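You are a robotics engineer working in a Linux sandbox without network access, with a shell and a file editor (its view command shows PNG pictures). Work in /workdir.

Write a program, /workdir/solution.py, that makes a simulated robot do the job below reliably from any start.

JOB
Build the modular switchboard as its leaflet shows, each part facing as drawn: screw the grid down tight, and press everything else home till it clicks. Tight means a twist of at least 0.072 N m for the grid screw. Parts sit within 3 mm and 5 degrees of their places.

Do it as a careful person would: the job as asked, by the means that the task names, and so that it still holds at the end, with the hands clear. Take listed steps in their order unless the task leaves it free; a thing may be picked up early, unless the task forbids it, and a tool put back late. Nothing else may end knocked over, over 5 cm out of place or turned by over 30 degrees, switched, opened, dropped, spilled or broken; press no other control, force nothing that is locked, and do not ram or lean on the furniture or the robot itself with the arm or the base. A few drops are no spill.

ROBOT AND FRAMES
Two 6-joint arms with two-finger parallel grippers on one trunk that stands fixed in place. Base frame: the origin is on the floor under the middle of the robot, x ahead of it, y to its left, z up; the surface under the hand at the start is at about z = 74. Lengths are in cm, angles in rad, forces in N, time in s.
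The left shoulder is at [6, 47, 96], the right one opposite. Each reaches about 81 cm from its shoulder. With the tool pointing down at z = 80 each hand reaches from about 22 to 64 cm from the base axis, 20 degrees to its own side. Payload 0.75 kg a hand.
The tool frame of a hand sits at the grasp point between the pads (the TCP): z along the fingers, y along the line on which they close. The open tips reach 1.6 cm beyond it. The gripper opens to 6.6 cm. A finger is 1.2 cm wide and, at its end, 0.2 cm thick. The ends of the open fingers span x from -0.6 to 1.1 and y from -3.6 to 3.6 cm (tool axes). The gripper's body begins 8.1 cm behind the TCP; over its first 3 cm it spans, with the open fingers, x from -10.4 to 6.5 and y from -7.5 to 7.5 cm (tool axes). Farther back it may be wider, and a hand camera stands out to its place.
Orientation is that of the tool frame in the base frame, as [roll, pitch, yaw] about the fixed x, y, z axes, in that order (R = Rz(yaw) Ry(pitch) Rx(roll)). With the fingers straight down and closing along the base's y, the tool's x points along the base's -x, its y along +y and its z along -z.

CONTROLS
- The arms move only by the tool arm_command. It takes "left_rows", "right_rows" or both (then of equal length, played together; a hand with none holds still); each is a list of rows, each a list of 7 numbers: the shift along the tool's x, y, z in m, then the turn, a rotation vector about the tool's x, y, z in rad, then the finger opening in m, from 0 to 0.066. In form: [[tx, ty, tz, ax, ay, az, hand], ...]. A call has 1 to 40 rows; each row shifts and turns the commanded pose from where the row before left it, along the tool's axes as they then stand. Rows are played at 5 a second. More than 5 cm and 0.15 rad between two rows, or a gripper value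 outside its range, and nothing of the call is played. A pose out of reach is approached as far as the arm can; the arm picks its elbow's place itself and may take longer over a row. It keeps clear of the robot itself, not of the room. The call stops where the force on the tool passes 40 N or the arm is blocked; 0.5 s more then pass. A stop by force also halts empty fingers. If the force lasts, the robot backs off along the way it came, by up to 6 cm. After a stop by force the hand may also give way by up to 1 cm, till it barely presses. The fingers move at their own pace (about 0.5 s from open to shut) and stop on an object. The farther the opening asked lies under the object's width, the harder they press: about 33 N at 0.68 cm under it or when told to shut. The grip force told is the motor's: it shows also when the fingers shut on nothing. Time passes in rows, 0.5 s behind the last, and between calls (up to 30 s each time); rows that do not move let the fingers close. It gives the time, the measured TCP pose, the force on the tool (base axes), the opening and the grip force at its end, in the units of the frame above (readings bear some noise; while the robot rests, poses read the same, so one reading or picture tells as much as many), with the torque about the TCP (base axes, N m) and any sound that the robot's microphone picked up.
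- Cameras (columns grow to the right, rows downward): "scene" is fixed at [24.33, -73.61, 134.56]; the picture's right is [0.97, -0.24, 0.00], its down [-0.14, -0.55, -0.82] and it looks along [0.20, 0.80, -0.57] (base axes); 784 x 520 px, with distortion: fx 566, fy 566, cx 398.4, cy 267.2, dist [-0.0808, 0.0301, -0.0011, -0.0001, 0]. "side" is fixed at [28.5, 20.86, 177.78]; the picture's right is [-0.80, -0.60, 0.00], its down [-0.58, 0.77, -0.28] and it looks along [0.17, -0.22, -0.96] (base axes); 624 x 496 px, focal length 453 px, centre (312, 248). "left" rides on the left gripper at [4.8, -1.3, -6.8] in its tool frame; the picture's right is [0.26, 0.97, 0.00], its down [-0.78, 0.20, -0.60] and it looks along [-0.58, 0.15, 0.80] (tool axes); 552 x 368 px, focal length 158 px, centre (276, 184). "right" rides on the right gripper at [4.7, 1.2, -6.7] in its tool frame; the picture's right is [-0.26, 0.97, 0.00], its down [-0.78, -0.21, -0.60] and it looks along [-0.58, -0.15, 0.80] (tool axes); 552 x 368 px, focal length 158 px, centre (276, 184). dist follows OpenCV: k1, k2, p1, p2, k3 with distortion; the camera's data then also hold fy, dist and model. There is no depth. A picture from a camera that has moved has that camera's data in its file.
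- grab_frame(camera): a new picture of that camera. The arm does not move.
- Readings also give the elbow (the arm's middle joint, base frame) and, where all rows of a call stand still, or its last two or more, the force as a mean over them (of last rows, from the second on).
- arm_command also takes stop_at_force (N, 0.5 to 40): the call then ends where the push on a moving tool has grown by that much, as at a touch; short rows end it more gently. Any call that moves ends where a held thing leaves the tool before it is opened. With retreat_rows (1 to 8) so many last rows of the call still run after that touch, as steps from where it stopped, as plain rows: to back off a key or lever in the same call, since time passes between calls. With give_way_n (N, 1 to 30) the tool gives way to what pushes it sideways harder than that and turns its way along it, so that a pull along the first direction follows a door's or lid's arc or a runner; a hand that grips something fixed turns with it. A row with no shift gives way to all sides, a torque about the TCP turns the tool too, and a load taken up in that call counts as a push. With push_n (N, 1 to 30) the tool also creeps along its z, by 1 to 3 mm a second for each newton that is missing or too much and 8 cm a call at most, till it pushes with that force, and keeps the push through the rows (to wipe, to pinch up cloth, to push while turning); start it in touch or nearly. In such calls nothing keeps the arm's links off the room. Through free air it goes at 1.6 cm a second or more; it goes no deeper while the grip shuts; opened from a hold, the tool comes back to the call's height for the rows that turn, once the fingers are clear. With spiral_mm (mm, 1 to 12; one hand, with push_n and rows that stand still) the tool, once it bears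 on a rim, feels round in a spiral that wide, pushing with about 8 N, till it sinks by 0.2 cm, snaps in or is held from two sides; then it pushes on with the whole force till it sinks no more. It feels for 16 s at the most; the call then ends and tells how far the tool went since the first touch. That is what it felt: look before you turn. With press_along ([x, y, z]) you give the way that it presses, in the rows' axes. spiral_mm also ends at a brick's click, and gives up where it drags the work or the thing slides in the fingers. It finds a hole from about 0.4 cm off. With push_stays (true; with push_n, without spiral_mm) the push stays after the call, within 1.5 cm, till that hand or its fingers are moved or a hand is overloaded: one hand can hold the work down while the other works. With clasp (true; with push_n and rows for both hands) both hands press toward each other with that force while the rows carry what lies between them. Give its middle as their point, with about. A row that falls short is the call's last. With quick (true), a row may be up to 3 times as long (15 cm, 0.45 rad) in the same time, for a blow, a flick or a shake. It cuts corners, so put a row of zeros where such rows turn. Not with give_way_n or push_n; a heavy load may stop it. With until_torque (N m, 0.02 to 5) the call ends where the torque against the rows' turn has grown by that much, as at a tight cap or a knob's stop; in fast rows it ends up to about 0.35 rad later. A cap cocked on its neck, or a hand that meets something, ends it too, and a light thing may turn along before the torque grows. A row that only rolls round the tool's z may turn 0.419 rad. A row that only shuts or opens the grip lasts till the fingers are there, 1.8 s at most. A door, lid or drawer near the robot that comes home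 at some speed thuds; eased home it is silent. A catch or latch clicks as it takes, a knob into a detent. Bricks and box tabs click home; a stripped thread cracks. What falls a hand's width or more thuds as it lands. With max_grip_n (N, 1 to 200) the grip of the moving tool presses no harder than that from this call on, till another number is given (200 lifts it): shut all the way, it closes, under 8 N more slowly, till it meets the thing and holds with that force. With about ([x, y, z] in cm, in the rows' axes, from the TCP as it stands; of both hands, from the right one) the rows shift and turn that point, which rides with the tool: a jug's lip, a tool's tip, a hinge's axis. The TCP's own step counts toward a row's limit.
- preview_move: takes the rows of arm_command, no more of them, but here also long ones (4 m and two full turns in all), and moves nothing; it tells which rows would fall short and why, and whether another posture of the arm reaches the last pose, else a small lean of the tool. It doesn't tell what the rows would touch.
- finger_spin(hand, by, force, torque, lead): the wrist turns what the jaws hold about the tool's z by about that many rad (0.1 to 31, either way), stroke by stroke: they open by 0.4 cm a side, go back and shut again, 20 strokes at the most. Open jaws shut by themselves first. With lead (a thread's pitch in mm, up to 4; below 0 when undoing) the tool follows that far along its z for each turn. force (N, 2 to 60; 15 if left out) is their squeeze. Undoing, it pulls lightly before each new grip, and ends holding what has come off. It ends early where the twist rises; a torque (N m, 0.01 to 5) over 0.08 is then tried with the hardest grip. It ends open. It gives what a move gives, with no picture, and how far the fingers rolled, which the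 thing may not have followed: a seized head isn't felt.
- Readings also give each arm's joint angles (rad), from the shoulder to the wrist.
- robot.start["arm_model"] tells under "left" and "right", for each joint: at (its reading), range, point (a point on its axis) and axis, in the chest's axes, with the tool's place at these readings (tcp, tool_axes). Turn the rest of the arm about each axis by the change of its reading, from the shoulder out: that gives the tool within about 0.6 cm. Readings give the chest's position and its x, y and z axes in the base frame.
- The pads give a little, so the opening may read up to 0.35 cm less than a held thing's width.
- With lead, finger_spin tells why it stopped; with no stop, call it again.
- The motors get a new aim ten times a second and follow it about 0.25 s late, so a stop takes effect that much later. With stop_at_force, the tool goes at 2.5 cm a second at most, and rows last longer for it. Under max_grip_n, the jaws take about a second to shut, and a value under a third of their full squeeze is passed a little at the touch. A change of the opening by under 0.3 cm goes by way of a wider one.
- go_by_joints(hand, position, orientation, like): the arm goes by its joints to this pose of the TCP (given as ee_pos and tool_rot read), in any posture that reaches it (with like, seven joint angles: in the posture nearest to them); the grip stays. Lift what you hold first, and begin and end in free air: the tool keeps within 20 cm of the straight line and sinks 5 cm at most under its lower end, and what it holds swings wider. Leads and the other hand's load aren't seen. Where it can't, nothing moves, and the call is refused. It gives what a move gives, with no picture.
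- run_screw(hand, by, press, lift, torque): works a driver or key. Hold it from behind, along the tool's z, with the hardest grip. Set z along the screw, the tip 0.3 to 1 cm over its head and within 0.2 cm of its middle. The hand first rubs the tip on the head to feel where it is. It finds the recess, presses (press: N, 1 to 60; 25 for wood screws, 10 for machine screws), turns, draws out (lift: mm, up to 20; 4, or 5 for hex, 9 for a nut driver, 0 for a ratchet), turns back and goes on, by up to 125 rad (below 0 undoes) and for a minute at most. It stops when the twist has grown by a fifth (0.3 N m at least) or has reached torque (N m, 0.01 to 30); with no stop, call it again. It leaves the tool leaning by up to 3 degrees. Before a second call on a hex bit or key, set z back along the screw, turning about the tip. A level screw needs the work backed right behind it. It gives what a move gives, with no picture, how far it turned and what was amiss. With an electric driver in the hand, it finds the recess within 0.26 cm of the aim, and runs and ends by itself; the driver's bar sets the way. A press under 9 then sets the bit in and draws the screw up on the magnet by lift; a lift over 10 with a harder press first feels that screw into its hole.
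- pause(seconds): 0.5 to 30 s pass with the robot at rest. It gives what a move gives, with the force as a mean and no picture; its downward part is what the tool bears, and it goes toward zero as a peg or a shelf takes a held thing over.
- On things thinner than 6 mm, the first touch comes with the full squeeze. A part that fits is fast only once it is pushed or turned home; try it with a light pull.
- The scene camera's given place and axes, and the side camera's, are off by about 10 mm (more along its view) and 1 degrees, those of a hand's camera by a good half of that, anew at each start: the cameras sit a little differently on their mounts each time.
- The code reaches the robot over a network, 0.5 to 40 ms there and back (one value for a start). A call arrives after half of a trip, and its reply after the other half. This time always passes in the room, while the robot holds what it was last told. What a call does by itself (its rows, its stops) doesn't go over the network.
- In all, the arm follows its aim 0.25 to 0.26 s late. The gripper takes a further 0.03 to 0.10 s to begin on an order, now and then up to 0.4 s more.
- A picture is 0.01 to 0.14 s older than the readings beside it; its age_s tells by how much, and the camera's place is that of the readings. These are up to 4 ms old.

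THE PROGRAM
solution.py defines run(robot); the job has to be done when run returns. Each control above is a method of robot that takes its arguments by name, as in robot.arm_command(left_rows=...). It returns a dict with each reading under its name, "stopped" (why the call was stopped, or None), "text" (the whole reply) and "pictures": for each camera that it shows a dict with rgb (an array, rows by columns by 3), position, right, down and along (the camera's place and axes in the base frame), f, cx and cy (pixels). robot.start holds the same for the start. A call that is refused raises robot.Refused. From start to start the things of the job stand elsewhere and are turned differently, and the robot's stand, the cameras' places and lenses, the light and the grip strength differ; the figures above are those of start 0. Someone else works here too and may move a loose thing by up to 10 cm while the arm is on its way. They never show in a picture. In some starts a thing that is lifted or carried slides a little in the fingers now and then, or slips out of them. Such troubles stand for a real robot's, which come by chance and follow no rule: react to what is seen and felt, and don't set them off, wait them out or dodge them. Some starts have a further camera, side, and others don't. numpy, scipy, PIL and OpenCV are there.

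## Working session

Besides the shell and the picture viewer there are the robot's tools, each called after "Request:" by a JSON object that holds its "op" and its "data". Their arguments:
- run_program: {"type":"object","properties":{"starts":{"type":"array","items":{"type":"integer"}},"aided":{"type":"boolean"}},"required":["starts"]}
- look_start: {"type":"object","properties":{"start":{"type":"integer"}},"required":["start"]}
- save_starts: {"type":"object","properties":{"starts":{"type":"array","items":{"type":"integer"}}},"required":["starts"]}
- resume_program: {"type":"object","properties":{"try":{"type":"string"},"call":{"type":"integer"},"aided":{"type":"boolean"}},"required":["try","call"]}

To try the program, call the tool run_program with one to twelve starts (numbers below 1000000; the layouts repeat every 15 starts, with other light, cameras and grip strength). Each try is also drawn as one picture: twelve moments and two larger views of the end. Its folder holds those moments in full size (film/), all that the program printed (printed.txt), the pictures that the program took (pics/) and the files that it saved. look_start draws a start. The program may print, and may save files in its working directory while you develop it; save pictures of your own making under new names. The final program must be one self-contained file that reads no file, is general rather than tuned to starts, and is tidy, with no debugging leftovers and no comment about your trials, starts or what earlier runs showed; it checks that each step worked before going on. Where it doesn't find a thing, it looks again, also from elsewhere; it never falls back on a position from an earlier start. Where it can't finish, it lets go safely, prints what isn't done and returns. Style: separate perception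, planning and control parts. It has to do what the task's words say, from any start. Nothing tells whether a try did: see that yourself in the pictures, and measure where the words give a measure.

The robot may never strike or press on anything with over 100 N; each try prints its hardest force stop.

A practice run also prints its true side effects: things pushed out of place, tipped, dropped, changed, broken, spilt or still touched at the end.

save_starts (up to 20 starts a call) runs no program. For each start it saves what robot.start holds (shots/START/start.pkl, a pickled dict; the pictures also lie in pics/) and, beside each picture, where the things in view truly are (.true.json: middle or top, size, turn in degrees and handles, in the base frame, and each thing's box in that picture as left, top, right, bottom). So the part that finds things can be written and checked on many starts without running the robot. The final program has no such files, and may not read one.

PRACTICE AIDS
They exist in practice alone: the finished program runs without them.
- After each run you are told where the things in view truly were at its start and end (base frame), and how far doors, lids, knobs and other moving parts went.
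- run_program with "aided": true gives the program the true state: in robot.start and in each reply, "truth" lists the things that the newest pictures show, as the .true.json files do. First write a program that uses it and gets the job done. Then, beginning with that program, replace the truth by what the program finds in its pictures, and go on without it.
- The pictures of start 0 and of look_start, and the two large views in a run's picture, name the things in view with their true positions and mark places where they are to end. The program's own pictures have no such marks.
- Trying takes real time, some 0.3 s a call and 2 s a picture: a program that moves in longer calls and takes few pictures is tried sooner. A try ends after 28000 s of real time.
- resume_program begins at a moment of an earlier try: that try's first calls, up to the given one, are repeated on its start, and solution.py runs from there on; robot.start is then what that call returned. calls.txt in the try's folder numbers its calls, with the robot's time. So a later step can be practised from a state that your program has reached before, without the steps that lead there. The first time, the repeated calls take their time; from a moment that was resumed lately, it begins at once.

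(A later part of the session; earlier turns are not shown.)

```bash
cd /workdir && ls && wc -l src/*.py && cat dev/x_grid.py && ls runs | tail -30
```

```text
bak
dev
pics
runs
shots
solution.py
src
start0
v
   155 src/a_geometry.py
   390 src/b_models.py
   599 src/c_perception.py
   426 src/d_planning.py
   163 src/e_control.py
   973 src/f_job.py
  2706 total
def experiment(robot):
    J=restored(robot)
    for seat in J.seats[3:5]: seat.turned=99;J.run_down(seat)
    J.centre_grid()
    for seat in J.seats[3:5]: J.persist(functools.partial(J.tighten,seat));say(screws_truth(J))
    J.return_driver()
051_start1
051_start10
051_start11
051_start12
051_start14
051_start2
051_start3
051_start6
051_start7
051_start8
051_start9
052_start6
053_start6
054_start6
055_start10
056_start10
057_start45
057_start46
057_start48
057_start49
057_start50
057_start52
057_start53
057_start54
057_start56
057_start57
057_start58
057_start59
058_start57
059_start57
```

```bash
cd /workdir && sed -n 1,620p src/f_job.py
```

```text
TIGHT = 2 * 0.072  # in N m: twice the twist that the job asks for, as the arm's own friction blurs the reading
THREAD = 43  # how far a screw may have to turn till its head bears on the grid
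SLACK = 0.9  # how far a screw is turned back so that the grid can still be shifted under it
PECKS = [(0, 0, 0), *ring(0.11, 0, range(0, 360, 60)), *ring(0.22, 0, range(0, 360, 40))]  # where to feel for a hole
EMPTY = 0.15  # fingers that shut farther than this hold nothing
SCREW_OPENING = 1.4  # any wider, and a finger would meet the box's wall


class Workplace:
    """Knows the things on the bench, and moves the hand cameras to find them."""

    LOW_AREAS = [((MAT_X[0], MAT_Y[0]), (MAT_X[1], MAT_Y[1]), 0), ((TABLE_FRONT, -42), (MAT_X[0], 42), TABLE_Z),
                 ((15, -33), (16.5, -28), HOLDER_FLOOR)]
    RACK_AREAS = [((MAT_X[0], 14), (MAT_X[1], MAT_Y[1]), RACK_TOP)]

    def __init__(self, robot):
        self.sounds = collections.Counter()
        self.dice = np.random.default_rng(0)  # makes a second try differ from the first
        self.arms = [Arm(robot, side, self.sounds) for side in ("left", "right")]
        self.arm = None  # the one that is over the bench
        self.box, self.bench, self.fittings = Thing(BOX), Thing(BENCH), Thing(FITTINGS)
        self.seats = leaflet()
        self.loose, self.built = [], []
        self.bearing = shift()  # the work frame as the arm had to take it when it last had a free view of the box
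        self.keep_out = []  # the room that the other arm takes up while both are over the bench
        self.driver_home = None
        self.lost = []  # kinds of parts that are gone, each with the point where it was last known to be

    def missing(self):
        kinds = [seat.kind for seat in self.seats if seat.part is None] + [DRIVER]
        for part in self.loose:
            kinds.remove(part.kind)
        return kinds

    def parts(self, without=None):
        return [part for part in (*self.loose, *self.built) if part is not without]

    def things(self, without=None):
        stand = Thing(STAND, (self.arm or self.arms[0]).calibration.base)
        return [self.box, self.bench, self.fittings, Thing(ROOM), stand, *self.keep_out, *self.parts(without)]

    def travel(self, goal):
        self.arm.travel(goal, [*self.things(), Thing(CLUTTER)])

    def use(self, arm):
        """Makes this arm the working one; the other goes out of its way."""
        if self.arm not in (None, arm):
            self.travel(self.arm.rest)
        self.arm = arm
        return arm

    def look(self, learn=False):
        """A picture whose camera is placed by the box and the bench, as far as it shows them."""
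        picture, calibration = self.arm.picture(), self.arm.calibration
        fit = hunt_camera(picture, calibration.doubt(picture.joints), [self.box, self.bench], self.parts())
        say('look', self.arm.side, fit.score, fit.found, fit.sought, dd(difference(fit.pose, picture.camera)))  #dbg
        if fit.found > 40 and fit.share > 0.6:
            picture.camera = fit.pose
            if learn and fit.share > 0.75:
                calibration.learn_view(picture.joints, fit.pose, fit.information)
        return picture

    def calibrate(self, arm):
        """Learns how the camera sits on the hand, where the box stands, and how the joints' readings err."""
        calibration = self.use(arm).calibration = Calibration(arm.linkage, arm.calibration.given_mount)
        outward = np.sign(arm.linkage.shoulder[1])
        for y, pitch in ((38, 0.9), (30, 1.0), (44, 0.8)):
            arm.go(calibration.base @ shift(35, outward * y, 112) @ turn(-pitch * Y) @ FINGERS_DOWN)
            pictures = []
            for opening in (0.8, 3.5, WIDEST):
                arm.grip(opening, 4)
                pictures.append(arm.picture())
            fit = find_mount(pictures)
            say('mount', fit.found, fit.sought, dd(difference(fit.pose, calibration.given_mount)))  #dbg
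            if fit.share > 0.8:
                break
        else:
            raise Failure("the camera does not show its fingers")
        calibration.learn_mount(fit.pose, fit.information)
        for x, y in [(38, 6), (35, -4), (40, 16), (33, 6)] + self.dice.uniform(-1.5, 1.5, (4, 2)):
            arm.go(within_reach(arm, calibration.base @ shift(x, y, 99) @ turn(-outward * 0.3 * X) @ FINGERS_DOWN))
            picture = arm.picture()
            fit = find_box(picture)
            say('box', fit.found, fit.sought)  #dbg
            if fit.found > 120 and fit.share > 0.8:
                break
        else:
            raise Failure("the wall box is not to be seen")
        calibration.learn_view(picture.joints, fit.pose, fit.information)
        pictures = [picture]
        for x, y, distance, step in ((0, 0, 24, 0.7), (0, 0, 22, 0.9), (0, 0, 20, 1.2), (0, 0, 18, 1.5), (0, 0, 17, 2),
                                     (-4, 10, 20, 2), (0, 0, 16, 2), (-5, 18, 20, 2), (0, 0, 16, 2), (0, 0, 16, 2)):
            tools = viewpoints(arm, [x, outward * y, BOX_TOP], distance, [*self.things(), Thing(CLUTTER)])[::3]
            joints = calibration.joints(tools)
            near = length(joints - arm.q) < step
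            if near.any():
                self.travel(tools[near][np.argmax([np.linalg.det(calibration.doubt(q)) for q in joints[near]])])
                pictures.append(self.look(learn=True))
        if calibration.revise(pictures, [self.box, self.bench]) < 0.83:
            raise Failure("the views of the wall box do not agree")
        return pictures[4:]

    def view(self, target, distance, learn=False, sight=None, across=None):
        """Takes a picture of the target, if either arm can: from above, or along the line of sight either way.

        Where a line across is given, the picture's long side follows it.
        """
        for arm in sorted(self.arms, key=lambda arm: arm is not self.arm):
            tools = viewpoints(arm, target, distance, [*self.things(), Thing(CLUTTER)])
            if len(tools):
                cameras = tools @ arm.calibration.mount
                rays = unit(target - cameras[:, :3, 3])
                askew = length(tools[:, :2, 2]) if sight is None else 2 * abs(abs(rays @ sight) - 0.75)
                if across is not None:
                    askew += 2 * length(np.cross(cameras[:, :3, 0], across))
                self.use(arm)
                self.travel(tools[np.argmin(length(arm.calibration.joints(tools) - arm.q) + 4 * askew)])
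                return [self.look(learn)]
        return []

    def survey(self):
        """Calibrates both arms and finds the parts."""
        for arm in self.arms:
            arm.go(shift(z=4) @ arm.tool)
            arm.go(arm.rest)
        pictures = []
        for arm, ys in zip(self.arms, ((8, 21, 33), (-3, -15, -25, -35))):
            pictures += self.calibrate(arm)
            for row, y in enumerate(ys):
                for x in ((-10, 2, 14) if y < -10 else (-8, 12))[::(-1) ** row]:
                    pictures += self.view([x, y, 2], 19, learn=True)
        mark, driver = recognise(pictures, Part(DRIVER, DRIVER_RESTING), [self.box])
        if mark > LIKELY + 0.1 and DRIVER in self.missing():
            self.adopt(driver)
        self.discover(pictures)
        for x, y in ((13, -10), (12, -34), (2, -19), (-9, -13), (-9, -31), (3, -37), (14, -21), (-12, -2), (11, 27), (-4, 27)):
            if any(kind.plate == (y > 0) for kind in self.missing()):
                pictures += self.view([x, y, 2], 22 if y > 0 else 15)
                self.discover(pictures, np.array([x, y]))

    def spot(self, pictures, kinds, around, fallen=False):
        """The parts of these kinds that the pictures show, anywhere or within 14 cm of a point."""
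        found = []
        for big in (True, False):
            areas = self.LOW_AREAS[:1] + self.RACK_AREAS if big else self.LOW_AREAS
            if fallen:
                areas = areas + [(p.pose[:2, 3] - 12, p.pose[:2, 3] + 12, apply(p.pose, p.shape.high)[2])
                                 for p in self.parts() if p.kind.plate]
                areas += [((-BOX_X, -BOX_Y), (BOX_X, BOX_Y), z) for z in (FLOOR, LEDGE_TOP, BOX_TOP, FACE)]
            if around is not None:
                areas = [(np.maximum(low, around[:2] - 14), np.minimum(high, around[:2] + 14), z) for low, high, z in areas]
            areas = [area for area in areas if np.less(area[0], area[1]).all()]
            for tipped in (False, True)[:1 + (fallen and not big)]:
                found += find_parts(pictures, [kind for kind in kinds if (kind.shape.radius > 8) == big], areas,
                                    [self.box, self.bench, self.fittings, *self.parts(), *found * (not fallen)], tipped)
        return found

    def adopt(self, part):
        say('found', part.kind.name, pp(part.pose), getattr(part, 'mark', ''), part.evidence)  #dbg
        self.loose.append(part)
        if part.kind is DRIVER and self.driver_home is None:
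            self.driver_home = part.pose

    def discover(self, pictures, around=None):
        """Adds the missing parts that stand plainly on the bench."""
        for part in self.spot(pictures, self.missing(), around):
            self.adopt(part)

    def second_look(self, part):
        """Close pictures from two sides of a part that has been spotted."""
        middle = apply(part.pose, (part.shape.low + part.shape.high) / 2)
        return [picture for sight in (X, Y) for picture in self.view(middle, 12 + part.shape.radius / 2, sight=sight)]

    def search(self, kind, near, views=None):
        """Looks over the bench, first near the given point, for a missing part of this kind. Tells if it is found."""
        pictures, mirages = [], [np.full(3, np.inf)]
        for target, distance in search_pattern(near)[:views] if kind in self.missing() else ():
            self.arm.opening = WIDEST
            for picture in self.view(target, distance):
                pictures = [*pictures[-7:], picture]
                self.review(picture)
                for part in self.spot(pictures, [kind] * 3, target, fallen=True) if len(pictures) > 1 else ():
                    if length(mirages - part.pose[:3, 3]).min() > 0.7:
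                        closer = self.second_look(part)
                        mark, seen = recognise(closer or pictures, part, [self.box, self.fittings, *self.parts()])
                        say('spotted', pp(part.pose), part.mark, mark)  #dbg
                        if mark > SURE - 0.05:
                            self.adopt(seen)
                            return True
                        pictures, mirages = pictures + closer, mirages + [part.pose[:3, 3]]
        return False

    def lose(self, part):
        say('lost', part.kind.name, pp(part.pose))  #dbg
        self.loose.remove(part)
        self.lost.append((part.kind, part.pose[:3, 3]))

    def find_lost(self):
        for _ in range(4):
            if self.lost:
                self.search(*self.lost.pop(0), views=6)
        self.lost.clear()

    def supply(self, kind):
        """The loose parts of this kind; they are searched for if none is known."""
        self.find_lost()
        if not any(part.kind is kind for part in self.loose) and not self.search(kind, self.arm.tool[:3, 3]):
            raise Failure(f"the {kind.name} is nowhere to be seen")
        return [part for part in self.loose if part.kind is kind]

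    def review(self, picture):
        """Forgets the loose parts that the picture would show plainly if they were still in their places."""
        for part in list(self.loose):
            tops = apply(part.pose, part.shape.corners())
            tops, others = tops[np.argsort(tops[:, 2])[4:]], [self.box, self.fittings, *self.parts(part)]
            plain = picture.shows(tops) & (length(tops - picture.eye) < 20) & ~picture.blocked(tops, others)
            if plain.all() and part.kind is not SCREW and recognise([picture], part, others)[0] < LIKELY:
                self.lose(part)

    def confirm(self, part, picture):
        """Updates a loose part from a close picture."""
        snap('confirm', self, part)  #dbg
        mark, seen = recognise([picture], part, [self.box, *self.parts(part)])
        say('confirm', part.kind.name, mark, *([dd(difference(seen.pose, part.pose)), seen.evidence] if seen else []))  #dbg
        if mark < LIKELY - 0.14 * (part.kind is SCREW):  # glare may blot out half of a screw's head
            self.lose(part)
            raise Failure(f"the {part.kind.name} is not where it was")
        if part.kind in FACING_SIGNS:
            seen.evidence += part.evidence * np.sign(seen.pose[:3, 0] @ part.pose[:3, 0])
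            seen.pose = seen.pose @ turn(np.pi * (seen.evidence < 0) * Z)
        part.pose, part.evidence = seen.pose, abs(seen.evidence)

    def inspect(self, part):
        """Looks at a rocker switch from its sides, which tells best which way it faces."""
        part.inspected = True
        for distance in (14, 12.5, 16):
            for picture in self.view(apply(part.pose, CAP_TOP * Z), distance, sight=part.pose[:3, 1]):
                self.confirm(part, picture)
            if part.evidence > 8:
                return

    @property
    def grid(self):
        return next((part for part in self.built if part.kind is GRID), None)

    @property
    def grid_play(self):
        """How the grid is shifted and turned in the box."""
        return shift(*self.grid.pose[:2, 3]) @ turn(yaw_of(self.grid.pose) * Z) if self.grid else shift()

    def landmarks(self, without):
        parts = [part for part in self.built if part is not without]
        modules = [part for part in parts if part.kind in MODULES]
        if len(modules) == len(MODULES):
            parts = [part for part in parts if part not in modules] + [Thing(FULL_ROWS, self.grid_play)]
        return [self.box, *parts]

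    def sight_box(self, without=None):
        """A picture placed by the box and what is built into it, and the work frame as the arm has to take it."""
        picture, load = self.arm.picture(), self.arm.load
        expected, others = picture.camera, [part for part in self.parts() if part is without or part in self.loose]
        snap('box', self, without)  #dbg
        if load and load.kind is not SCREW:  # a screw cannot be told from the hole behind it
            self.check_hold(picture)
        about_box = lever(picture.eye - BOX_TOP * Z)
        doubt = self.arm.calibration.doubt(picture.joints) + about_box @ spread(0.15, 0.15, 0, 0, 0, 0.01) @ about_box.T
        veiled = load and load.kind.plate
        if veiled:
            picture.camera = inverse(self.bearing) @ expected
            doubt = about_box @ spread(0.12, 0.12, 0.04, 0.001, 0.001, 0.001) @ about_box.T
        fit = place_camera(picture, doubt, self.landmarks(without), others, load)
        self.fit = fit  #dbg
        picture.camera = fit.pose if fit.share > 0.5 else expected
        frame = expected @ inverse(picture.camera)
< truncated lines 275-346 >
...it seemed")
            goal = within_reach(arm, backed_off(part.pose @ carry.take, rise)) if rise else part.pose @ carry.take
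            arm.go(goal, 0.2)
            arm.settle(goal)
        say('at', dd(difference(arm.tool, goal)), arm.force)  #dbg
        if length(difference(arm.tool, goal)[:3]) > 0.4:
            self.lose(part)
            raise Failure(f"something keeps the hand from the {part.kind.name}")
        arm.grip(0, 5, max_grip_n=200)
        if not 0.88 * carry.width - 0.35 < arm.width < max(carry.opening - FINGER_GAP, carry.width) + 0.25:
            say('width', arm.width)  #dbg
            arm.grip(carry.opening)
            self.back_off()
            raise Failure(f"the fingers missed the {part.kind.name}")
        self.loose.remove(part)
        slip = apply(inverse(arm.tool) @ goal, PAD) - PAD
        arm.load, arm.purchase, part.pose = part, carry.held, shift(slip[0], 0, slip[2]) @ carry.held
        self.lift(1.6)
        unturned = difference(inverse(carry.take), carry.held)
        arm.holds = [nudged(part.pose, share * unturned) for share in np.linspace(0, 1, int(length(unturned[3:]) / 0.12) + 1)]
        self.check_hold(arm.picture())
        say('held', self.hold[0].found, self.hold[0].sought, dd(self.hold[1]), 'w', arm.width)  #dbg

    def let_go(self, pose):
        """Opens the fingers round the load, which then has this pose, and draws them off upwards."""
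        arm, part = self.arm, self.arm.load
        for gap in (1.1, 0.8, 0.6, 0.45):
            if clearance(hand_points(arm.width + gap, arm.calibration.mount), shift(z=0.3) @ arm.tool, self.things()) > 0.05:
                break
        arm.grip(arm.width + gap, 4)
        arm.load, part.pose = None, pose
        self.back_off()
        return part

    def set_down(self, place):
        """Stands the load on the mat."""
        arm = self.arm
        self.travel(within_reach(arm, shift(z=1) @ place @ inverse(arm.load.pose)))
        self.check_hold(arm.picture())
        for rise in (0.3, -0.1):
            arm.go(shift(z=rise) @ place @ inverse(arm.load.pose), 0.1)
            arm.settle(shift(z=rise) @ place @ inverse(arm.load.pose), learn=rise > 0)
        say('set down', dd(difference(arm.tool @ arm.load.pose, place)), arm.force)  #dbg
        self.loose.append(self.let_go(place))

    def align(self, seat, twist, rise, tolerance, tries):
        """Brings the load over its seat by sight. Gives the seat's pose as the arm has to take it."""
        arm, radius = self.arm, length(seat.kind.shape.high[:2])
        for left in reversed(range(tries)):
            target = self.sight_seat(seat) @ twist
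            if seat.kind.symmetry == ROUND:
                arm.load.pose = arm.load.pose @ turn(yaw_of(inverse(arm.tool @ arm.load.pose) @ target) * Z)
            tool = shift(z=rise) @ target @ inverse(arm.load.pose)
            if np.isinf(strain(arm, tool)):
                tool = within_reach(arm, tool, arm.load.pose[:3, 3])
            goal = tool @ arm.load.pose
            room = clearance(hand_points(arm.width, arm.calibration.mount), shift(z=seat.release - rise) @ tool, self.things())
            leans = np.isinf(strain(arm, tool, 0.4)) or tilt_of(goal) * radius > 0.3 + rise - seat.entry
            if leans or room < -0.6 or arm.slide > 0.4:
                say('turned', room, arm.slide, pp(tool @ FINGERS_DOWN), pp(goal))  #dbg
                raise Failure(f"the {seat.kind.name} has shifted in the fingers")

            def miss():
                step = difference(arm.tool @ arm.load.pose, goal)
                return max(abs(step[:2]).max() + 0.7 * radius * abs(step[5]), abs(step[2]) / 4, length(step[3:5]) * min(radius, 2))

            say('align', rise, miss(), dd(difference(arm.tool @ arm.load.pose, goal)), 'box', self.fit.found, self.fit.sought, pp(target), 'hold', self.hold[0].found, self.hold[0].sought, dd(self.hold[1]), arm.slide)  #dbg
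            if miss() < tolerance:
                break
            for _ in range(4):
                arm.settle(tool)
                if miss() < 0.8 * tolerance:
                    break
        return target

    def lower(self, target, rise, pace):
        """Lowers the load to this height over the target. Gives the height that it has got to."""
        arm = self.arm
        arm.go(shift(z=rise) @ target @ inverse(arm.load.pose), pace)
        say('lower', rise, dd(difference(arm.tool @ arm.load.pose, target)), arm.force)  #dbg
        return self.height_over(target)

    def height_over(self, target):
        return (self.arm.tool @ self.arm.load.pose)[2, 3] - target[2, 3]

    def enter(self, seat, twist):
        """Gets the load past the rim of its seat, by feel where it comes down on it. Gives the seat's pose."""
        arm = self.arm
        inside = seat.entry - min(0.35, 0.4 * (seat.entry - seat.release))
        for attempt in range(4):
            target = self.align(seat, twist, seat.entry + 0.42, 0.05, 3)
            if self.lower(target, max(seat.entry - 0.7, seat.release - 0.05), 0.06) > inside and attempt:
                if seat.kind is COVER:
                    return target  # there is no room for the fingers, so it is left to be shuffled in
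                arm.push(4, 3, spiral_mm=3)
                say('spiral', dd(difference(arm.tool @ arm.load.pose, target)), arm.force)  #dbg
                target = shift(*difference(arm.tool @ arm.load.pose, target)[:2]) @ target
            if self.height_over(target) < inside:
                return target
            self.lift(0.5)
        raise Failure(f"the {seat.kind.name} does not go into its seat")

    def peck(self, target, rim, hover, spots):
        """Tries a screw's tip at spots round the target. Tells whether it has sunk into a hole with a rim this high."""
        arm = self.arm
        for i, spot in enumerate(spots):
            above = shift(*spot + hover * Z) @ target @ inverse(arm.load.pose)
            if i:
                arm.go(above, 0.1)
                for _ in range(2):
                    arm.settle(above, learn=False)
            if self.lower(shift(*spot) @ target, rim - 0.6, 0.06) < rim - 0.24:
                return True
        return False

    def gauge(self, target, level):
        """Touches the grid beside its hole with the screw, which tells how far from the camera the tip is."""
        arm, beside = self.arm, shift(0.7) @ target
        arm.settle(shift(z=level + 0.42) @ beside @ inverse(arm.load.pose))
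        excess = self.lower(beside, level - 0.5, 0.06) - level
        self.lift(0.5)
        ray = arm.load.pose[:3, 3] - arm.calibration.mount[:3, 3]
        arm.load.pose = shift(*-excess * ray / (arm.tool[2, :3] @ ray)) @ arm.load.pose

    def plant(self, seat, goal):
        """Feels a screw through the grid's hole and into the mouth of the box's thread."""
        arm, ledge = self.arm, LEDGE_TOP - SCREW_FOOT
        for attempt, count in enumerate((1, 7, 16, 16)):
            self.travel(within_reach(arm, shift(z=seat.entry + 2.5) @ goal @ inverse(arm.purchase)))
            self.check_hold(arm.picture())
            target = self.align(seat, shift(), seat.entry + 1.0, 0.15, 2)
            if attempt:
                self.gauge(target, seat.entry)
            target = self.align(seat, shift(), seat.entry + 0.42, 0.05, 3)
            if self.peck(target, seat.entry, seat.entry + 0.35, PECKS[:count]):
                if self.peck(inverse(self.grid_play) @ target, ledge, ledge + 0.2, PECKS[:min(count, 7)]) or attempt > 1:
                    return
            self.lift(1.2)
        raise Failure("the screw does not go into its hole")

    def insert(self, seat, twist):
        """Sets the load into its seat, and presses it home if it can."""
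        arm, clicks = self.arm, self.sounds["snap"]
        clear = seat.entry + (2.0 if seat.kind in MODULES else 1.0)
        self.travel(within_reach(arm, shift(z=clear) @ self.place_of(seat) @ twist @ inverse(arm.load.pose)))
        self.align(seat, twist, clear, 0.15, 3)
        target = self.enter(seat, twist)
        if seat.kind in MODULES:
            target = shift(y=-0.08) @ target  # keeps its cap off the neighbour's
        if seat.kind is not COVER:
            self.lower(target, seat.release - 0.05, 0.1)
            for factor in (0.5, 1) if seat.kind is KNOB else (1, 1.8):
                if seat.force and self.sounds["snap"] == clicks and (factor <= 1 or self.height_over(target) > 0.45):
                    arm.push(factor * seat.force, 6)
                    say('push', dd(difference(arm.tool @ arm.load.pose, target)), arm.force)  #dbg

    def bring(self, seat):
        """Fetches a part for the seat; it changes hands or grasps on the mat where one grasp cannot do it."""
        for _ in range(10):
            parts = self.supply(seat.kind)
            part, carry = plan_carry(self.arms, parts, shift(z=seat.release) @ self.place_of(seat), self.things(), self.loose)
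            if part.kind is ROCKER and part.evidence < 8 and not part.inspected:
                self.inspect(part)
                continue
            say('PLAN', part.kind.name, pp(part.pose), carry.arm.side, carry.cost, carry.final or pp(carry.goal), 'tool', pp(part.pose @ carry.take @ FINGERS_DOWN), pp(carry.goal @ inverse(carry.held) @ FINGERS_DOWN))  #dbg
            if carry.final and part.kind.plate:
                self.use(carry.arm).opening = carry.opening
                self.travel(within_reach(carry.arm, shift(z=1.2) @ carry.goal @ inverse(carry.held)))
                self.sight_box()
                say('bearing', self.fit.found, self.fit.sought, pp(self.bearing @ self.place_of(seat)))  #dbg
            self.take(part, carry)
            if carry.final:
                twist = turn(yaw_of(inverse(self.place_of(seat)) @ carry.goal) * Z)
                if seat.kind is SCREW:
                    self.plant(seat, carry.goal)
                else:
                    self.insert(seat, twist)
                seat.part = self.let_go(carry.goal if seat.kind is SCREW else self.place_of(seat) @ twist)
                return self.built.append(seat.part)
            self.set_down(carry.goal)
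        raise Failure(f"the {seat.kind.name} cannot be brought to its seat")

    def offset_of(self, seat):
        """How far the part is seen to be off its seat. One that is not in it at all counts as loose again."""
        picture, _ = self.sight_box(seat.part)
        part, others = seat.part, [self.box, *self.parts(seat.part)]
        home = shift(z=seat.pose[2, 3] - part.pose[2, 3]) @ part.pose
        if length(self.arm.tool[:2, 3] - home[:2, 3]) > 3:
            self.view(apply(home, part.shape.high * Z), 13)
            picture, _ = self.sight_box(seat.part)
        fits = [locate([picture], Thing(part.shape, shift(z=rise) @ home), spread(0.08, 0.08, 0.3, 0.02, 0.02, 0.02),
                       (5, 3, 2), others) for rise in np.arange(0, seat.entry + 0.2, 0.45)]
        fit = max(fits, key=lambda fit: fit.share + 0.1 * (fit is fits[0]))
        say('offset', [(f.found, f.sought) for f in fits], dd(difference(fit.pose, home)))  #dbg
        if fit.share < 0.4:
            self.unseat(seat, None)
        if seat.kind is GRID and fit.pose[2, 3] < home[2, 3] + 0.2:
            part.pose = shift(*fit.pose[:2, 3], home[2, 3]) @ turn(yaw_of(fit.pose) * Z)
        return fit.pose, difference(fit.pose, home)

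    def unseat(self, seat, pose):
        part, seat.part = seat.part, None
        self.built.remove(part)
        self.loose.append(part)
        if pose is None:
            self.lose(part)
        else:
            part.pose = pose
        raise Failure(f"the {seat.kind.name} does not sit in its place")

    def touch(self, part, rise):
        """Sets both fingertips on the middle of a part that stands this high over its seat. Gives the tool's pose."""
        top = apply(part.pose, part.kind.patches[0][2] * Z) + rise * Z
        arm, arm.opening, tool = plan_press(self.arms, part, top, self.things(part))
        self.use(arm)
        self.travel(within_reach(arm, shift(z=2) @ tool))
        tool = self.sight_box(part)[1] @ tool
        arm.go(shift(z=0.9) @ tool, 0.2)
        arm.settle(shift(z=0.9) @ tool)
        arm.go(shift(z=0.1) @ tool, 0.1)
        return tool

    def press(self, part, force, rise=0.0):
        self.touch(part, rise)  #final
        tool = self.touch(part, rise)  #dbg
        self.arm.push(force, 10)
        say('press', force, dd(difference(self.arm.tool, tool)), self.arm.force)  #dbg
        self.lift(2.5)

    def shuffle_in(self, seat):
        """Drags a plate that hangs on a rim with the fingertips till it drops in.

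        The cover hangs by the end that has to move outwards, the grid by the end that has to move inwards.
        """
        for attempt in range(7):
            pose, offset = self.offset_of(seat)
            if offset[2] + 6 * abs(offset[3:5]).sum() < seat.entry - 0.33:
                return
            if attempt == 6 or length(offset[:2]) + 10 * abs(offset[5]) > 0.8:
                self.unseat(seat, pose)
            way = np.sign(offset[0]) * (-1) ** (attempt + 1) * X
            if length(offset[3:5]) > 1.2 * DEG:
                way = unit(np.cross(Z, offset[3:])) * (1 if seat.kind is COVER else -1)
            tool = shift(z=-0.4) @ self.touch(seat.part, offset[2])
            self.arm.follow([shift(*step * way) @ tool for step in np.linspace(-0.05, 0.6 + 0.1 * attempt, 14)])
            say('drag', way, dd(difference(self.arm.tool, tool)), self.arm.force)  #dbg
            self.lift(2.5)

    def centre_grid(self):
        """Shifts the grid under its slack screws to the middle of the box; elsewhere the cover would jam the modules."""
        def misfit(offset):
            return (abs(offset[:2]) * [1, 0.8]).max() + 6 * abs(offset[5])

        for tolerance in (0.035, 0.04, 0.045, 0.05, 0.06):
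            offset = self.sight_grid()
            if misfit(offset) < tolerance:
                return
            carry = plan_direct(self.arms, GRID, self.grid.pose, [self.grid.pose], self.things(self.grid))
            arm, goal = self.use(carry.arm), self.grid.pose @ carry.take
            arm.opening = carry.opening
            self.travel(within_reach(arm, shift(z=2) @ goal))
            goal = self.sight_box()[1] @ goal
            arm.go(goal, 0.2)
            arm.settle(goal)
            bias = self.grid_offset([self.sight_box()[0]]) - offset
            arm.grip(carry.width - 0.4)
            for attempt in range(16):
                offset = self.grid_offset([self.sight_box()[0]]) - bias
                if misfit(offset) < 0.02 + 0.002 * attempt:
                    break
                goal = nudged(goal, difference(arm.tool, goal) * [1, 1, 0, 0, 0, 1] - offset)
                arm.settle(goal, learn=False)
            arm.grip(carry.opening)
            self.back_off()
        raise Failure("the grid does not get into the middle of the box")
```

```bash
cd /workdir && sed -n 274,347p src/f_job.py
```

```text
        frame = expected @ inverse(picture.camera)
        self.bearing = self.bearing if veiled else frame
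        return picture, frame

    def grid_offset(self, pictures):
        """How these pictures show the grid to be shifted and turned against the box's rim."""
        slots, screws = Thing(Shape(SLOT_EDGES), shift(z=LEDGE_TOP)), self.parts(self.grid)
        for picture in pictures:
            picture.camera = inverse(self.grid_play) @ picture.camera
            about_box = lever(picture.eye - BOX_TOP * Z)
            doubt = about_box @ spread(0.1, 0.1, 0.1, 0.01, 0.01, 0.01) @ about_box.T
            picture.camera = locate_camera([(picture, [slots])], doubt, (4, 3, 2, 2), screws).pose
        rim = locate(pictures, Thing(RIM), spread(0.1, 0.1, 0.02, 1e-4, 1e-4, 0.01), (4, 3, 2, 2), screws)
        say('grid', dd(difference(inverse(rim.pose), shift())), rim.found, rim.sought, np.diag(rim.information)[:2] ** -0.5)  #dbg
        return difference(inverse(rim.pose), shift()) * [1, 1, 0, 0, 0, 1]

    def sight_grid(self):
        """Finds how the grid lies in the box from two pictures, one across it and one along it. Gives its offset."""
        pictures = [picture for line in (X, Y) for picture in self.view(BOX_TOP * Z, 13, across=line)]
        if not pictures:
            raise Failure("no camera gets over the box")
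        offset = self.grid_offset(pictures)
        self.grid.pose = nudged(shift(z=LEDGE_TOP), offset)
        return offset

    def check_hold(self, picture):
        """Updates how the working hand holds its load."""
        load = self.arm.load
        snap('hold', self)  #dbg
        fit, hold = locate_held(picture, load.shape, self.arm.holds)
        self.hold = fit, difference(fit.pose, load.pose)  #dbg
        if self.arm.width < EMPTY or fit.share < 0.45:
            say('hold', self.arm.width, fit.found, fit.sought)  #dbg
            raise Failure(f"the {load.kind.name} does not sit in the fingers")
        load.pose, self.arm.holds = fit.pose, [hold]


class Builder(Workplace):
    """Takes the parts, puts them into their seats and makes them fast."""

    def place_of(self, seat):
        """The seat's pose; all that the grid bears follows its play."""
        return seat.pose if seat.kind in (GRID, SCREW) else self.grid_play @ seat.pose

    def sight_seat(self, seat):
        """The seat's pose as the working arm has to take it. A screw has to pass the grid's hole first."""
        picture, frame = self.sight_box(seat.part)
        if seat.kind is not SCREW:
            return frame @ self.place_of(seat)
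        self.grid.pose = locate([picture], self.grid, spread(0.1, 0.1, *[1e-3] * 3, 0.01), (3, 2), [self.box]).pose
        return frame @ self.grid_play @ seat.pose

    def lift(self, height):
        self.arm.go(within_reach(self.arm, shift(z=height) @ self.arm.tool), 0.25)

    def back_off(self):
        self.arm.go(within_reach(self.arm, backed_off(self.arm.tool, 2.5)), 0.25)

    def take(self, part, carry):
        """Comes down over the part, looking at it on the way, and closes the fingers on it."""
        arm, planned, goal = self.use(carry.arm), part.pose, part.pose @ carry.take
        arm.opening = min(carry.opening + FINGER_GAP, WIDEST)
        self.travel(within_reach(arm, backed_off(goal, max(2.4, 5 - apply(goal, PAD)[2]))))
        arm.opening = carry.opening
        for rise in (1.6, 0):
            picture = arm.picture()
            self.confirm(part, picture)
            self.review(picture)
            if part.kind.symmetry == ROUND:
                part.pose = part.pose @ turn(yaw_of(inverse(part.pose) @ planned) * Z)
            change = difference(part.pose, planned)
            if self.lost or length(change[:3]) > 1 or length(change[3:]) > 0.3:
                raise Failure(f"the {part.kind.name} or a part beside it lies otherwise than it seemed")
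            goal = within_reach(arm, backed_off(part.pose @ carry.take, rise)) if rise else part.pose @ carry.take
```

```bash
cd /workdir && sed -n 620,973p src/f_job.py
```

```text
        raise Failure("the grid does not get into the middle of the box")

    @property
    def all_latched(self):
        """Whether one more catch has been heard to take than to spring open since the last part was made fast."""
        return self.sounds["snap"] > self.sounds["pop"]

    def press_round(self, latest):
        """Presses on all that may have sprung out of its catch, the nearest first, till that has clicked again.

        The knob is left out, as a push on it unlatches the regulator that bears it.
        """
        seats = [seat for seat in self.seats if seat.part and seat.force and seat.kind is not KNOB
                 and (seat.pose[2, 3] > FLOOR or self.grid is None)]
        seats.sort(key=lambda seat: length(seat.pose[:2, 3] - latest.pose[:2, 3]))
        for factor, seat in [(1, seats[0]), *((1.6, seat) for seat in seats * 2)]:
            if not self.all_latched:
                self.press(seat.part, factor * seat.force)

    def snap_home(self, seat):
        """Presses the part till it clicks, and then whatever was heard to spring out meanwhile."""
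        for factor in (1, 1.7, 2.5):
            if self.all_latched or self.sounds["snap"] and seat.kind is KNOB:
                break
            pose, offset = self.offset_of(seat)
            if offset[2] > seat.entry - 0.15 or factor > 1 and offset[2] > 1.0:
                self.unseat(seat, pose)
            self.press(seat.part, factor * seat.force, max(offset[2] - 0.2, 0))
        if self.sounds["pop"]:
            self.press_round(seat)
        pose, offset = self.offset_of(seat)
        if length(offset[:3]) > (0.6 if self.all_latched else 0.2):
            self.unseat(seat, pose)
        self.sounds.clear()

    def pinch(self, seat, grasp):
        """Shuts the fingers over a screw. Gives the width of what they hold."""
        arm = self.arm
        goal = self.sight_box(seat.part)[1] @ grasp
        arm.settle(shift(z=0.9) @ goal)
        for _ in range(5):
            arm.settle(goal, learn=False)
            if length(difference(arm.tool, goal)[:3] * [1, 1, 2]) < 0.12:
                break
        self.d = difference(arm.tool, goal)  #dbg
        arm.grip(0)
        return arm.width

    def spin(self, seat, grasp):
        """Turns a screw with the fingers by one stroke of the wrist. Tells whether they have met its head."""
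        arm, angle = self.arm, 0
        met = 0.45 < self.pinch(seat, grasp) < 1.05
        if met:
            before = arm.q[5]
            arm.roll(STROKE, until_torque=0.2)
            angle = abs(arm.q[5] - before)
            resists = arm.stopped or arm.width < EMPTY
            seat.turned += max(angle, STROKE / 2) + 2 * STROKE * bool(resists and seat.turned > 0.7 * THREAD)
        say('stroke', self.d[:3], angle, bool(arm.stopped), 'w', arm.width, arm.force[2], arm.torque[2], screws_truth(self))  #dbg
        arm.grip(SCREW_OPENING)
        self.lift(1.3)
        arm.roll(-angle)
        return met

    def run_down(self, seat):
        """Spins the screw in till the fingers shut on nothing just over its seated head, and leaves it slack."""
        arm, start = plan_turning(self.arms, [*seat.pose[:2, 3], GRID_TOP + 0.13])
        grasp, misses = start @ shift(-0.15), 0
        self.use(arm).opening = SCREW_OPENING
        self.travel(within_reach(arm, shift(z=1.8) @ grasp))
        for extra in range(0, 10, 2):
            while seat.turned < THREAD + extra * STROKE:
                misses += not self.spin(seat, grasp)
                if misses > 3 and not seat.turned:
                    self.unseat(seat, None)
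                if misses > 3:
                    raise Failure("the fingers miss the screw's head")
            proud = self.pinch(seat, shift(z=0.47) @ grasp) > 2 * EMPTY
            say('proud', arm.width, self.d[:3])  #dbg
            arm.grip(SCREW_OPENING)
            self.lift(1.0)
            if not proud:
                seat.part.pose = seat.pose
                arm.roll(SLACK)
                self.pinch(seat, start @ turn(SLACK * Z) @ shift(-0.15))
                arm.roll(-SLACK, 0.15)
                say('slack', arm.width, screws_truth(self))  #dbg
                arm.grip(SCREW_OPENING)
                return self.lift(2.5)
        seat.turned = 0
        self.unseat(seat, seat.part.pose)

    def fasten(self, seat):
        if seat.kind.plate:
            self.shuffle_in(seat)
        if seat.force:
            self.snap_home(seat)
        if seat.kind is SCREW:
            self.run_down(seat)

    def install(self, seat):
        if seat.part is None:
            self.bring(seat)
        self.fasten(seat)
        seat.done = True

    def feel_down(self, place):
        """Lowers a load that hangs in the fingers in an unknown way till it touches the mat, and leaves it there."""
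        arm = self.arm
        tool = place @ inverse(arm.load.pose)
        self.travel(within_reach(arm, shift(z=min(arm.load.shape.radius, 14)) @ tool))
        drop = -arm.tool[2, :3] * (apply(arm.tool, FINGERTIP)[2] - apply(place, arm.load.shape.corners())[:, 2].min() - 0.5)
        arm.play([np.r_[drop / 30, 0, 0, 0]] * 30, stop_at_force=12)
        self.loose.append(self.let_go(place))
        self.lose(self.loose[-1])


class Driving:
    """One hand turns a screw with the upright screwdriver while the other one's camera guides its tip."""

    HOVER, PRESS = 0.8, -0.7  # the heights over the head at which the tip is aimed

    def __init__(self, workplace, seat):
        self.workplace, self.screw = workplace, seat.part
        self.arm, self.watcher = workplace.arms
        self.head = apply(seat.pose, SCREW.shape.high * Z)
        self.views = []  # the watcher's poses, each with a picture without the screwdriver

    def pose(self, heading, rise):
        return driving_pose(self.arm, self.arm.load.pose, self.head + rise * Z, heading)

    def picture_from(self, view):
        if length(difference(view, self.watcher.tool)) > 0.5:
            self.workplace.travel(view)
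        return self.workplace.sight_box(self.screw)[0]

    def post_watcher(self):
        """Holds the screwdriver high over the screw while the watcher finds its places and sees the bare head."""
        workplace, arm = self.workplace, self.arm
        arm.move_joints(arm.calibration.joints(self.pose(0.6 * SWING[0], 11)))
        workplace.arm, workplace.keep_out = self.watcher, driving_room(arm, self.head)
        self.watcher.grip(0.5)
        views = plan_watching(self.watcher, self.watcher.picture(), self.head, [*workplace.things(), Thing(CLUTTER)])
        self.views = [(view, self.picture_from(view)) for view in views]
        fit = locate([picture for _, picture in self.views], self.screw, spread(0.06, 0.06, 0.1, *[1e-3] * 3), (3, 2))
        self.head = apply(fit.pose, SCREW.shape.high * Z)
        say('head', self.head, fit.found, fit.sought, [np.round(p.eye - self.head) for _, p in self.views])  #dbg

    def aim(self, heading, rise):
        """Brings the tip over the head by sight. Gives the hold with which the arm has to reckon at this heading."""
        arm = self.arm
        for _ in range(7):
            goal = self.pose(heading, rise)
            arm.go(goal, 0.3)
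            for _ in range(2):
                arm.settle(goal)
            self.views.reverse()
            sights = [(self.picture_from(view), background) for view, background in self.views]
            expected = arm.tool @ arm.load.pose
            seen = locate_driver(sights, expected, 0.8 + 0.75 * rise)
            snap('obs', self.workplace, expected)  #dbg
            if seen is None:
                raise Failure("the screwdriver's tip is not to be seen")
            say('tip', heading, rise, dd(difference(seen, expected)), seen[:3, 3] - self.head, trace_blade.seen[1], self.workplace.fit.found, self.workplace.fit.sought)  #dbg
            arm.load.pose = inverse(arm.tool) @ seen
            if rise == self.HOVER and length(seen[:2, 3] - self.head[:2]) < 0.5 and tilt_of(seen) < 0.03:
                return arm.load.pose
            rise = max(rise / 2, self.HOVER)
        raise Failure("the screwdriver's tip does not come over the screw")

    def swing(self, headings, rise, holds):
        """Swings the hand round the tip. Gives the twist that the arm reads at the end."""
        arm, poses = self.arm, []
        for heading in headings:
            share = (heading - SWING[0]) / (SWING[-1] - SWING[0])
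            arm.load.pose = nudged(holds[0], share * difference(holds[-1], holds[0]))
            poses.append(self.pose(heading, rise))
        arm.follow(poses)
        return arm.twist_about(self.head)

    def stroke(self, holds, friction):
        """Sets the tip into the recess and turns in small steps till the screw is tight. Gives the twist at the end."""
        arm, width = self.arm, self.arm.width
        for _ in range(3):
            arm.settle(self.pose(SWING[0], 0.3))
            if length((arm.tool @ arm.load.pose)[:2, 3] - self.head[:2]) < 0.06:
                break
        arm.go(self.pose(SWING[0], self.PRESS), 0.04)
        twists = [0, 0]
        for heading, free in zip(SWING[1:], friction):
            twists = [*twists[-2:], self.swing([heading], self.PRESS, holds) - free]
            say('  turn', heading, np.array(twists), (arm.tool @ arm.load.pose)[:3, 3] - self.head, arm.width, arm.force[2], screws_truth(self.workplace, True))  #dbg
            if np.mean(twists) > TIGHT or arm.width < width - 0.05:
                break
        slips = arm.width < width - 0.05
        twist = np.mean(twists[1:] if slips else twists)
        self.swing([min(heading + 0.03, SWING[0])], self.PRESS, holds)
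        arm.go(shift(z=self.HOVER + 0.4) @ arm.tool, 0.06)
        if slips and twist < TIGHT:
            raise Failure("the screwdriver slips in the fingers")
        self.swing(SWING[SWING >= heading][::-1], self.HOVER, holds)
        return twist

    def tighten(self):
        """Gives the twist that the screw has taken, over what the arm's friction shows in a swing through the air."""
        self.post_watcher()
        first = self.aim(SWING[0], 3.2)
        friction = [self.swing([heading], self.HOVER, [first]) for heading in SWING[1:]]
        say('friction', np.array(friction))  #dbg
        friction = np.polyval(np.polyfit(SWING[1:], friction, 4), SWING[1:])
        last = self.aim(SWING[-1], self.HOVER)
        self.swing(SWING[::-1], self.HOVER, [first, last])
        drift = None
        for _ in range(10):
            first = self.aim(SWING[0], self.HOVER)
            drift = difference(last, first) if drift is None else drift
            twist = self.stroke([first, nudged(first, drift)], friction)
            if twist > TIGHT:
                return twist
        raise Failure("the screw does not get tight")


class Job(Builder):
    """Goes through the leaflet's steps, and tries again where one of them fails."""

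    def __init__(self, robot):
        super().__init__(robot)
        self.progress = 0

    def steps(self):
        """What is to be done, in words and as functions."""
        steps, screws = [("find the parts", self.survey)], [seat for seat in self.seats if seat.kind is SCREW]
        for seat in self.seats:
            steps.append((f"fit the {seat.kind.name}", functools.partial(self.install, seat)))
            if seat is screws[-1]:
                steps.append(("centre the grid", self.centre_grid))
                steps += [("tighten a grid screw", functools.partial(self.tighten, screw)) for screw in screws]
                steps.append(("put the screwdriver back", self.return_driver))
        return steps

    def take_driver(self, holds):
        """Takes the screwdriver in the best of these holds. Tells whether any of them is possible."""
        driver, = self.supply(DRIVER)
        carry = plan_handling(self.arms[0], driver.pose, holds, self.things(driver))
        if np.isfinite(carry.cost):
            say('PLAN driver', carry.cost, driver.pose[:3, 3], carry.held[:3, 2:].T, carry.arm.calibration.joints(carry.goal @ carry.take))  #dbg
            driver.pose = carry.goal
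            self.take(driver, carry)
        return np.isfinite(carry.cost)

    def raise_driver(self):
        """Takes the screwdriver across the fingers, by way of the empty rack where it lies far off, and stands it up."""
        arm = self.use(self.arms[0])
        if not arm.load and not self.take_driver(WORKING_HOLDS):
            if self.take_driver(FAR_HOLDS):
                self.set_down(plan_laying(arm, [DRIVER_RELAY], self.things()))
            if not self.take_driver(WORKING_HOLDS):
                raise Failure("the hand cannot take the screwdriver where it lies")
        if arm.linkage.posture > 0:
            self.travel(arm.calibration.tool(arm.station(1.1)))
            arm.move_joints(arm.station(-0.6))
        else:
            arm.go(within_reach(arm, shift(z=4) @ arm.tool), 0.4)

    def level_driver(self):
        """Sends the watching hand away and bends the other one's wrist down again."""
        arm = self.arms[0]
        if self.keep_out or arm.q[4] < 0.2:
            self.use(arm)
            self.keep_out = []
            if arm.q[4] < -0.4:
                self.lift(3)
            arm.move_joints(arm.station(-0.6))
            arm.move_joints(arm.station(1.1))

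    def tighten(self, seat):
        self.raise_driver()
        print(f"A grid screw took a twist of {Driving(self, seat).tighten():.2f} N m.")

    def return_driver(self):
        """Lays the screwdriver back into its rest; by way of the empty rack, for another hold, where that is far off."""
        arm = self.arms[0]
        self.level_driver()
        for _ in range(3):
            if arm.load:
                self.check_hold(arm.picture())
                self.set_down(plan_laying(arm, [self.driver_home, DRIVER_RELAY], self.things()))
                self.confirm(self.loose[-1], arm.picture())
            driver, = self.supply(DRIVER)
            if length(apply(driver.pose, [0 * Z, HANDLE * Z]) - apply(self.driver_home, [0 * Z, HANDLE * Z])).max() < 2.5:
                return self.sight_grid()
            carry = plan_handling(arm, shift(z=0.35) @ self.driver_home, FAR_HOLDS, self.things(driver))
            if np.isinf(carry.cost) or not (self.take_driver([carry.held]) or self.take_driver(FAR_HOLDS)):
                break
        raise Failure("the screwdriver does not get back into its rest")

    def recover(self):
        """Frees the working hand after a step has failed."""
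        for arm in self.arms:
            if arm.opening == 0:
                arm.grip(0 if arm.load else arm.width + 0.6)
            if arm.load and arm.width < EMPTY:
                self.lost.append((arm.load.kind, arm.tool[:3, 3]))
                arm.load = None
        self.level_driver()
        arm = self.arm
        if arm and not arm.load:
            self.lift(np.clip(8 - apply(arm.tool, FINGERTIP)[2], 0, 4))
        if arm and arm.load:
            if arm.load.kind is DRIVER:
                place = plan_laying(arm, [self.driver_home, DRIVER_RELAY], self.things())
            else:
                place = plan_set_down(arm, self.things())
            try:
                self.set_down(place)
            except Failure:
                if not arm.load or arm.width < EMPTY:
                    raise
                self.feel_down(place)

    def persist(self, step, attempts=8):
        for attempt in range(attempts):
            try:
                if attempt:
                    self.recover()
                return step()
            except Failure as failure:
                say('FAILURE', failure)  #dbg
                if attempt == attempts - 1:
                    raise

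    def build(self):
        for _, step in self.steps():  #final
        for _, step in self.steps()[self.progress:]:  #dbg
            if not checkpoint(self): self.progress += 1; continue  #dbg
            self.persist(step)
            self.progress += 1

    def withdraw(self):
        """Puts down whatever is still held and takes the hand out of the way."""
        for step in (self.recover, self.recover, lambda: self.travel(self.arm.rest)) if self.arm else ():
            with contextlib.suppress(Failure):
                step()


def run(robot):
    job = Job(robot)  #final
    job = restored(robot) or Job(robot)  #dbg
    try:
        job.build()
        print("The switchboard is built.")
    except Failure as failure:
        print(f"Stopped because {failure}. Not done: " + ", ".join(name for name, _ in job.steps()[job.progress:]))
    job.withdraw()
```

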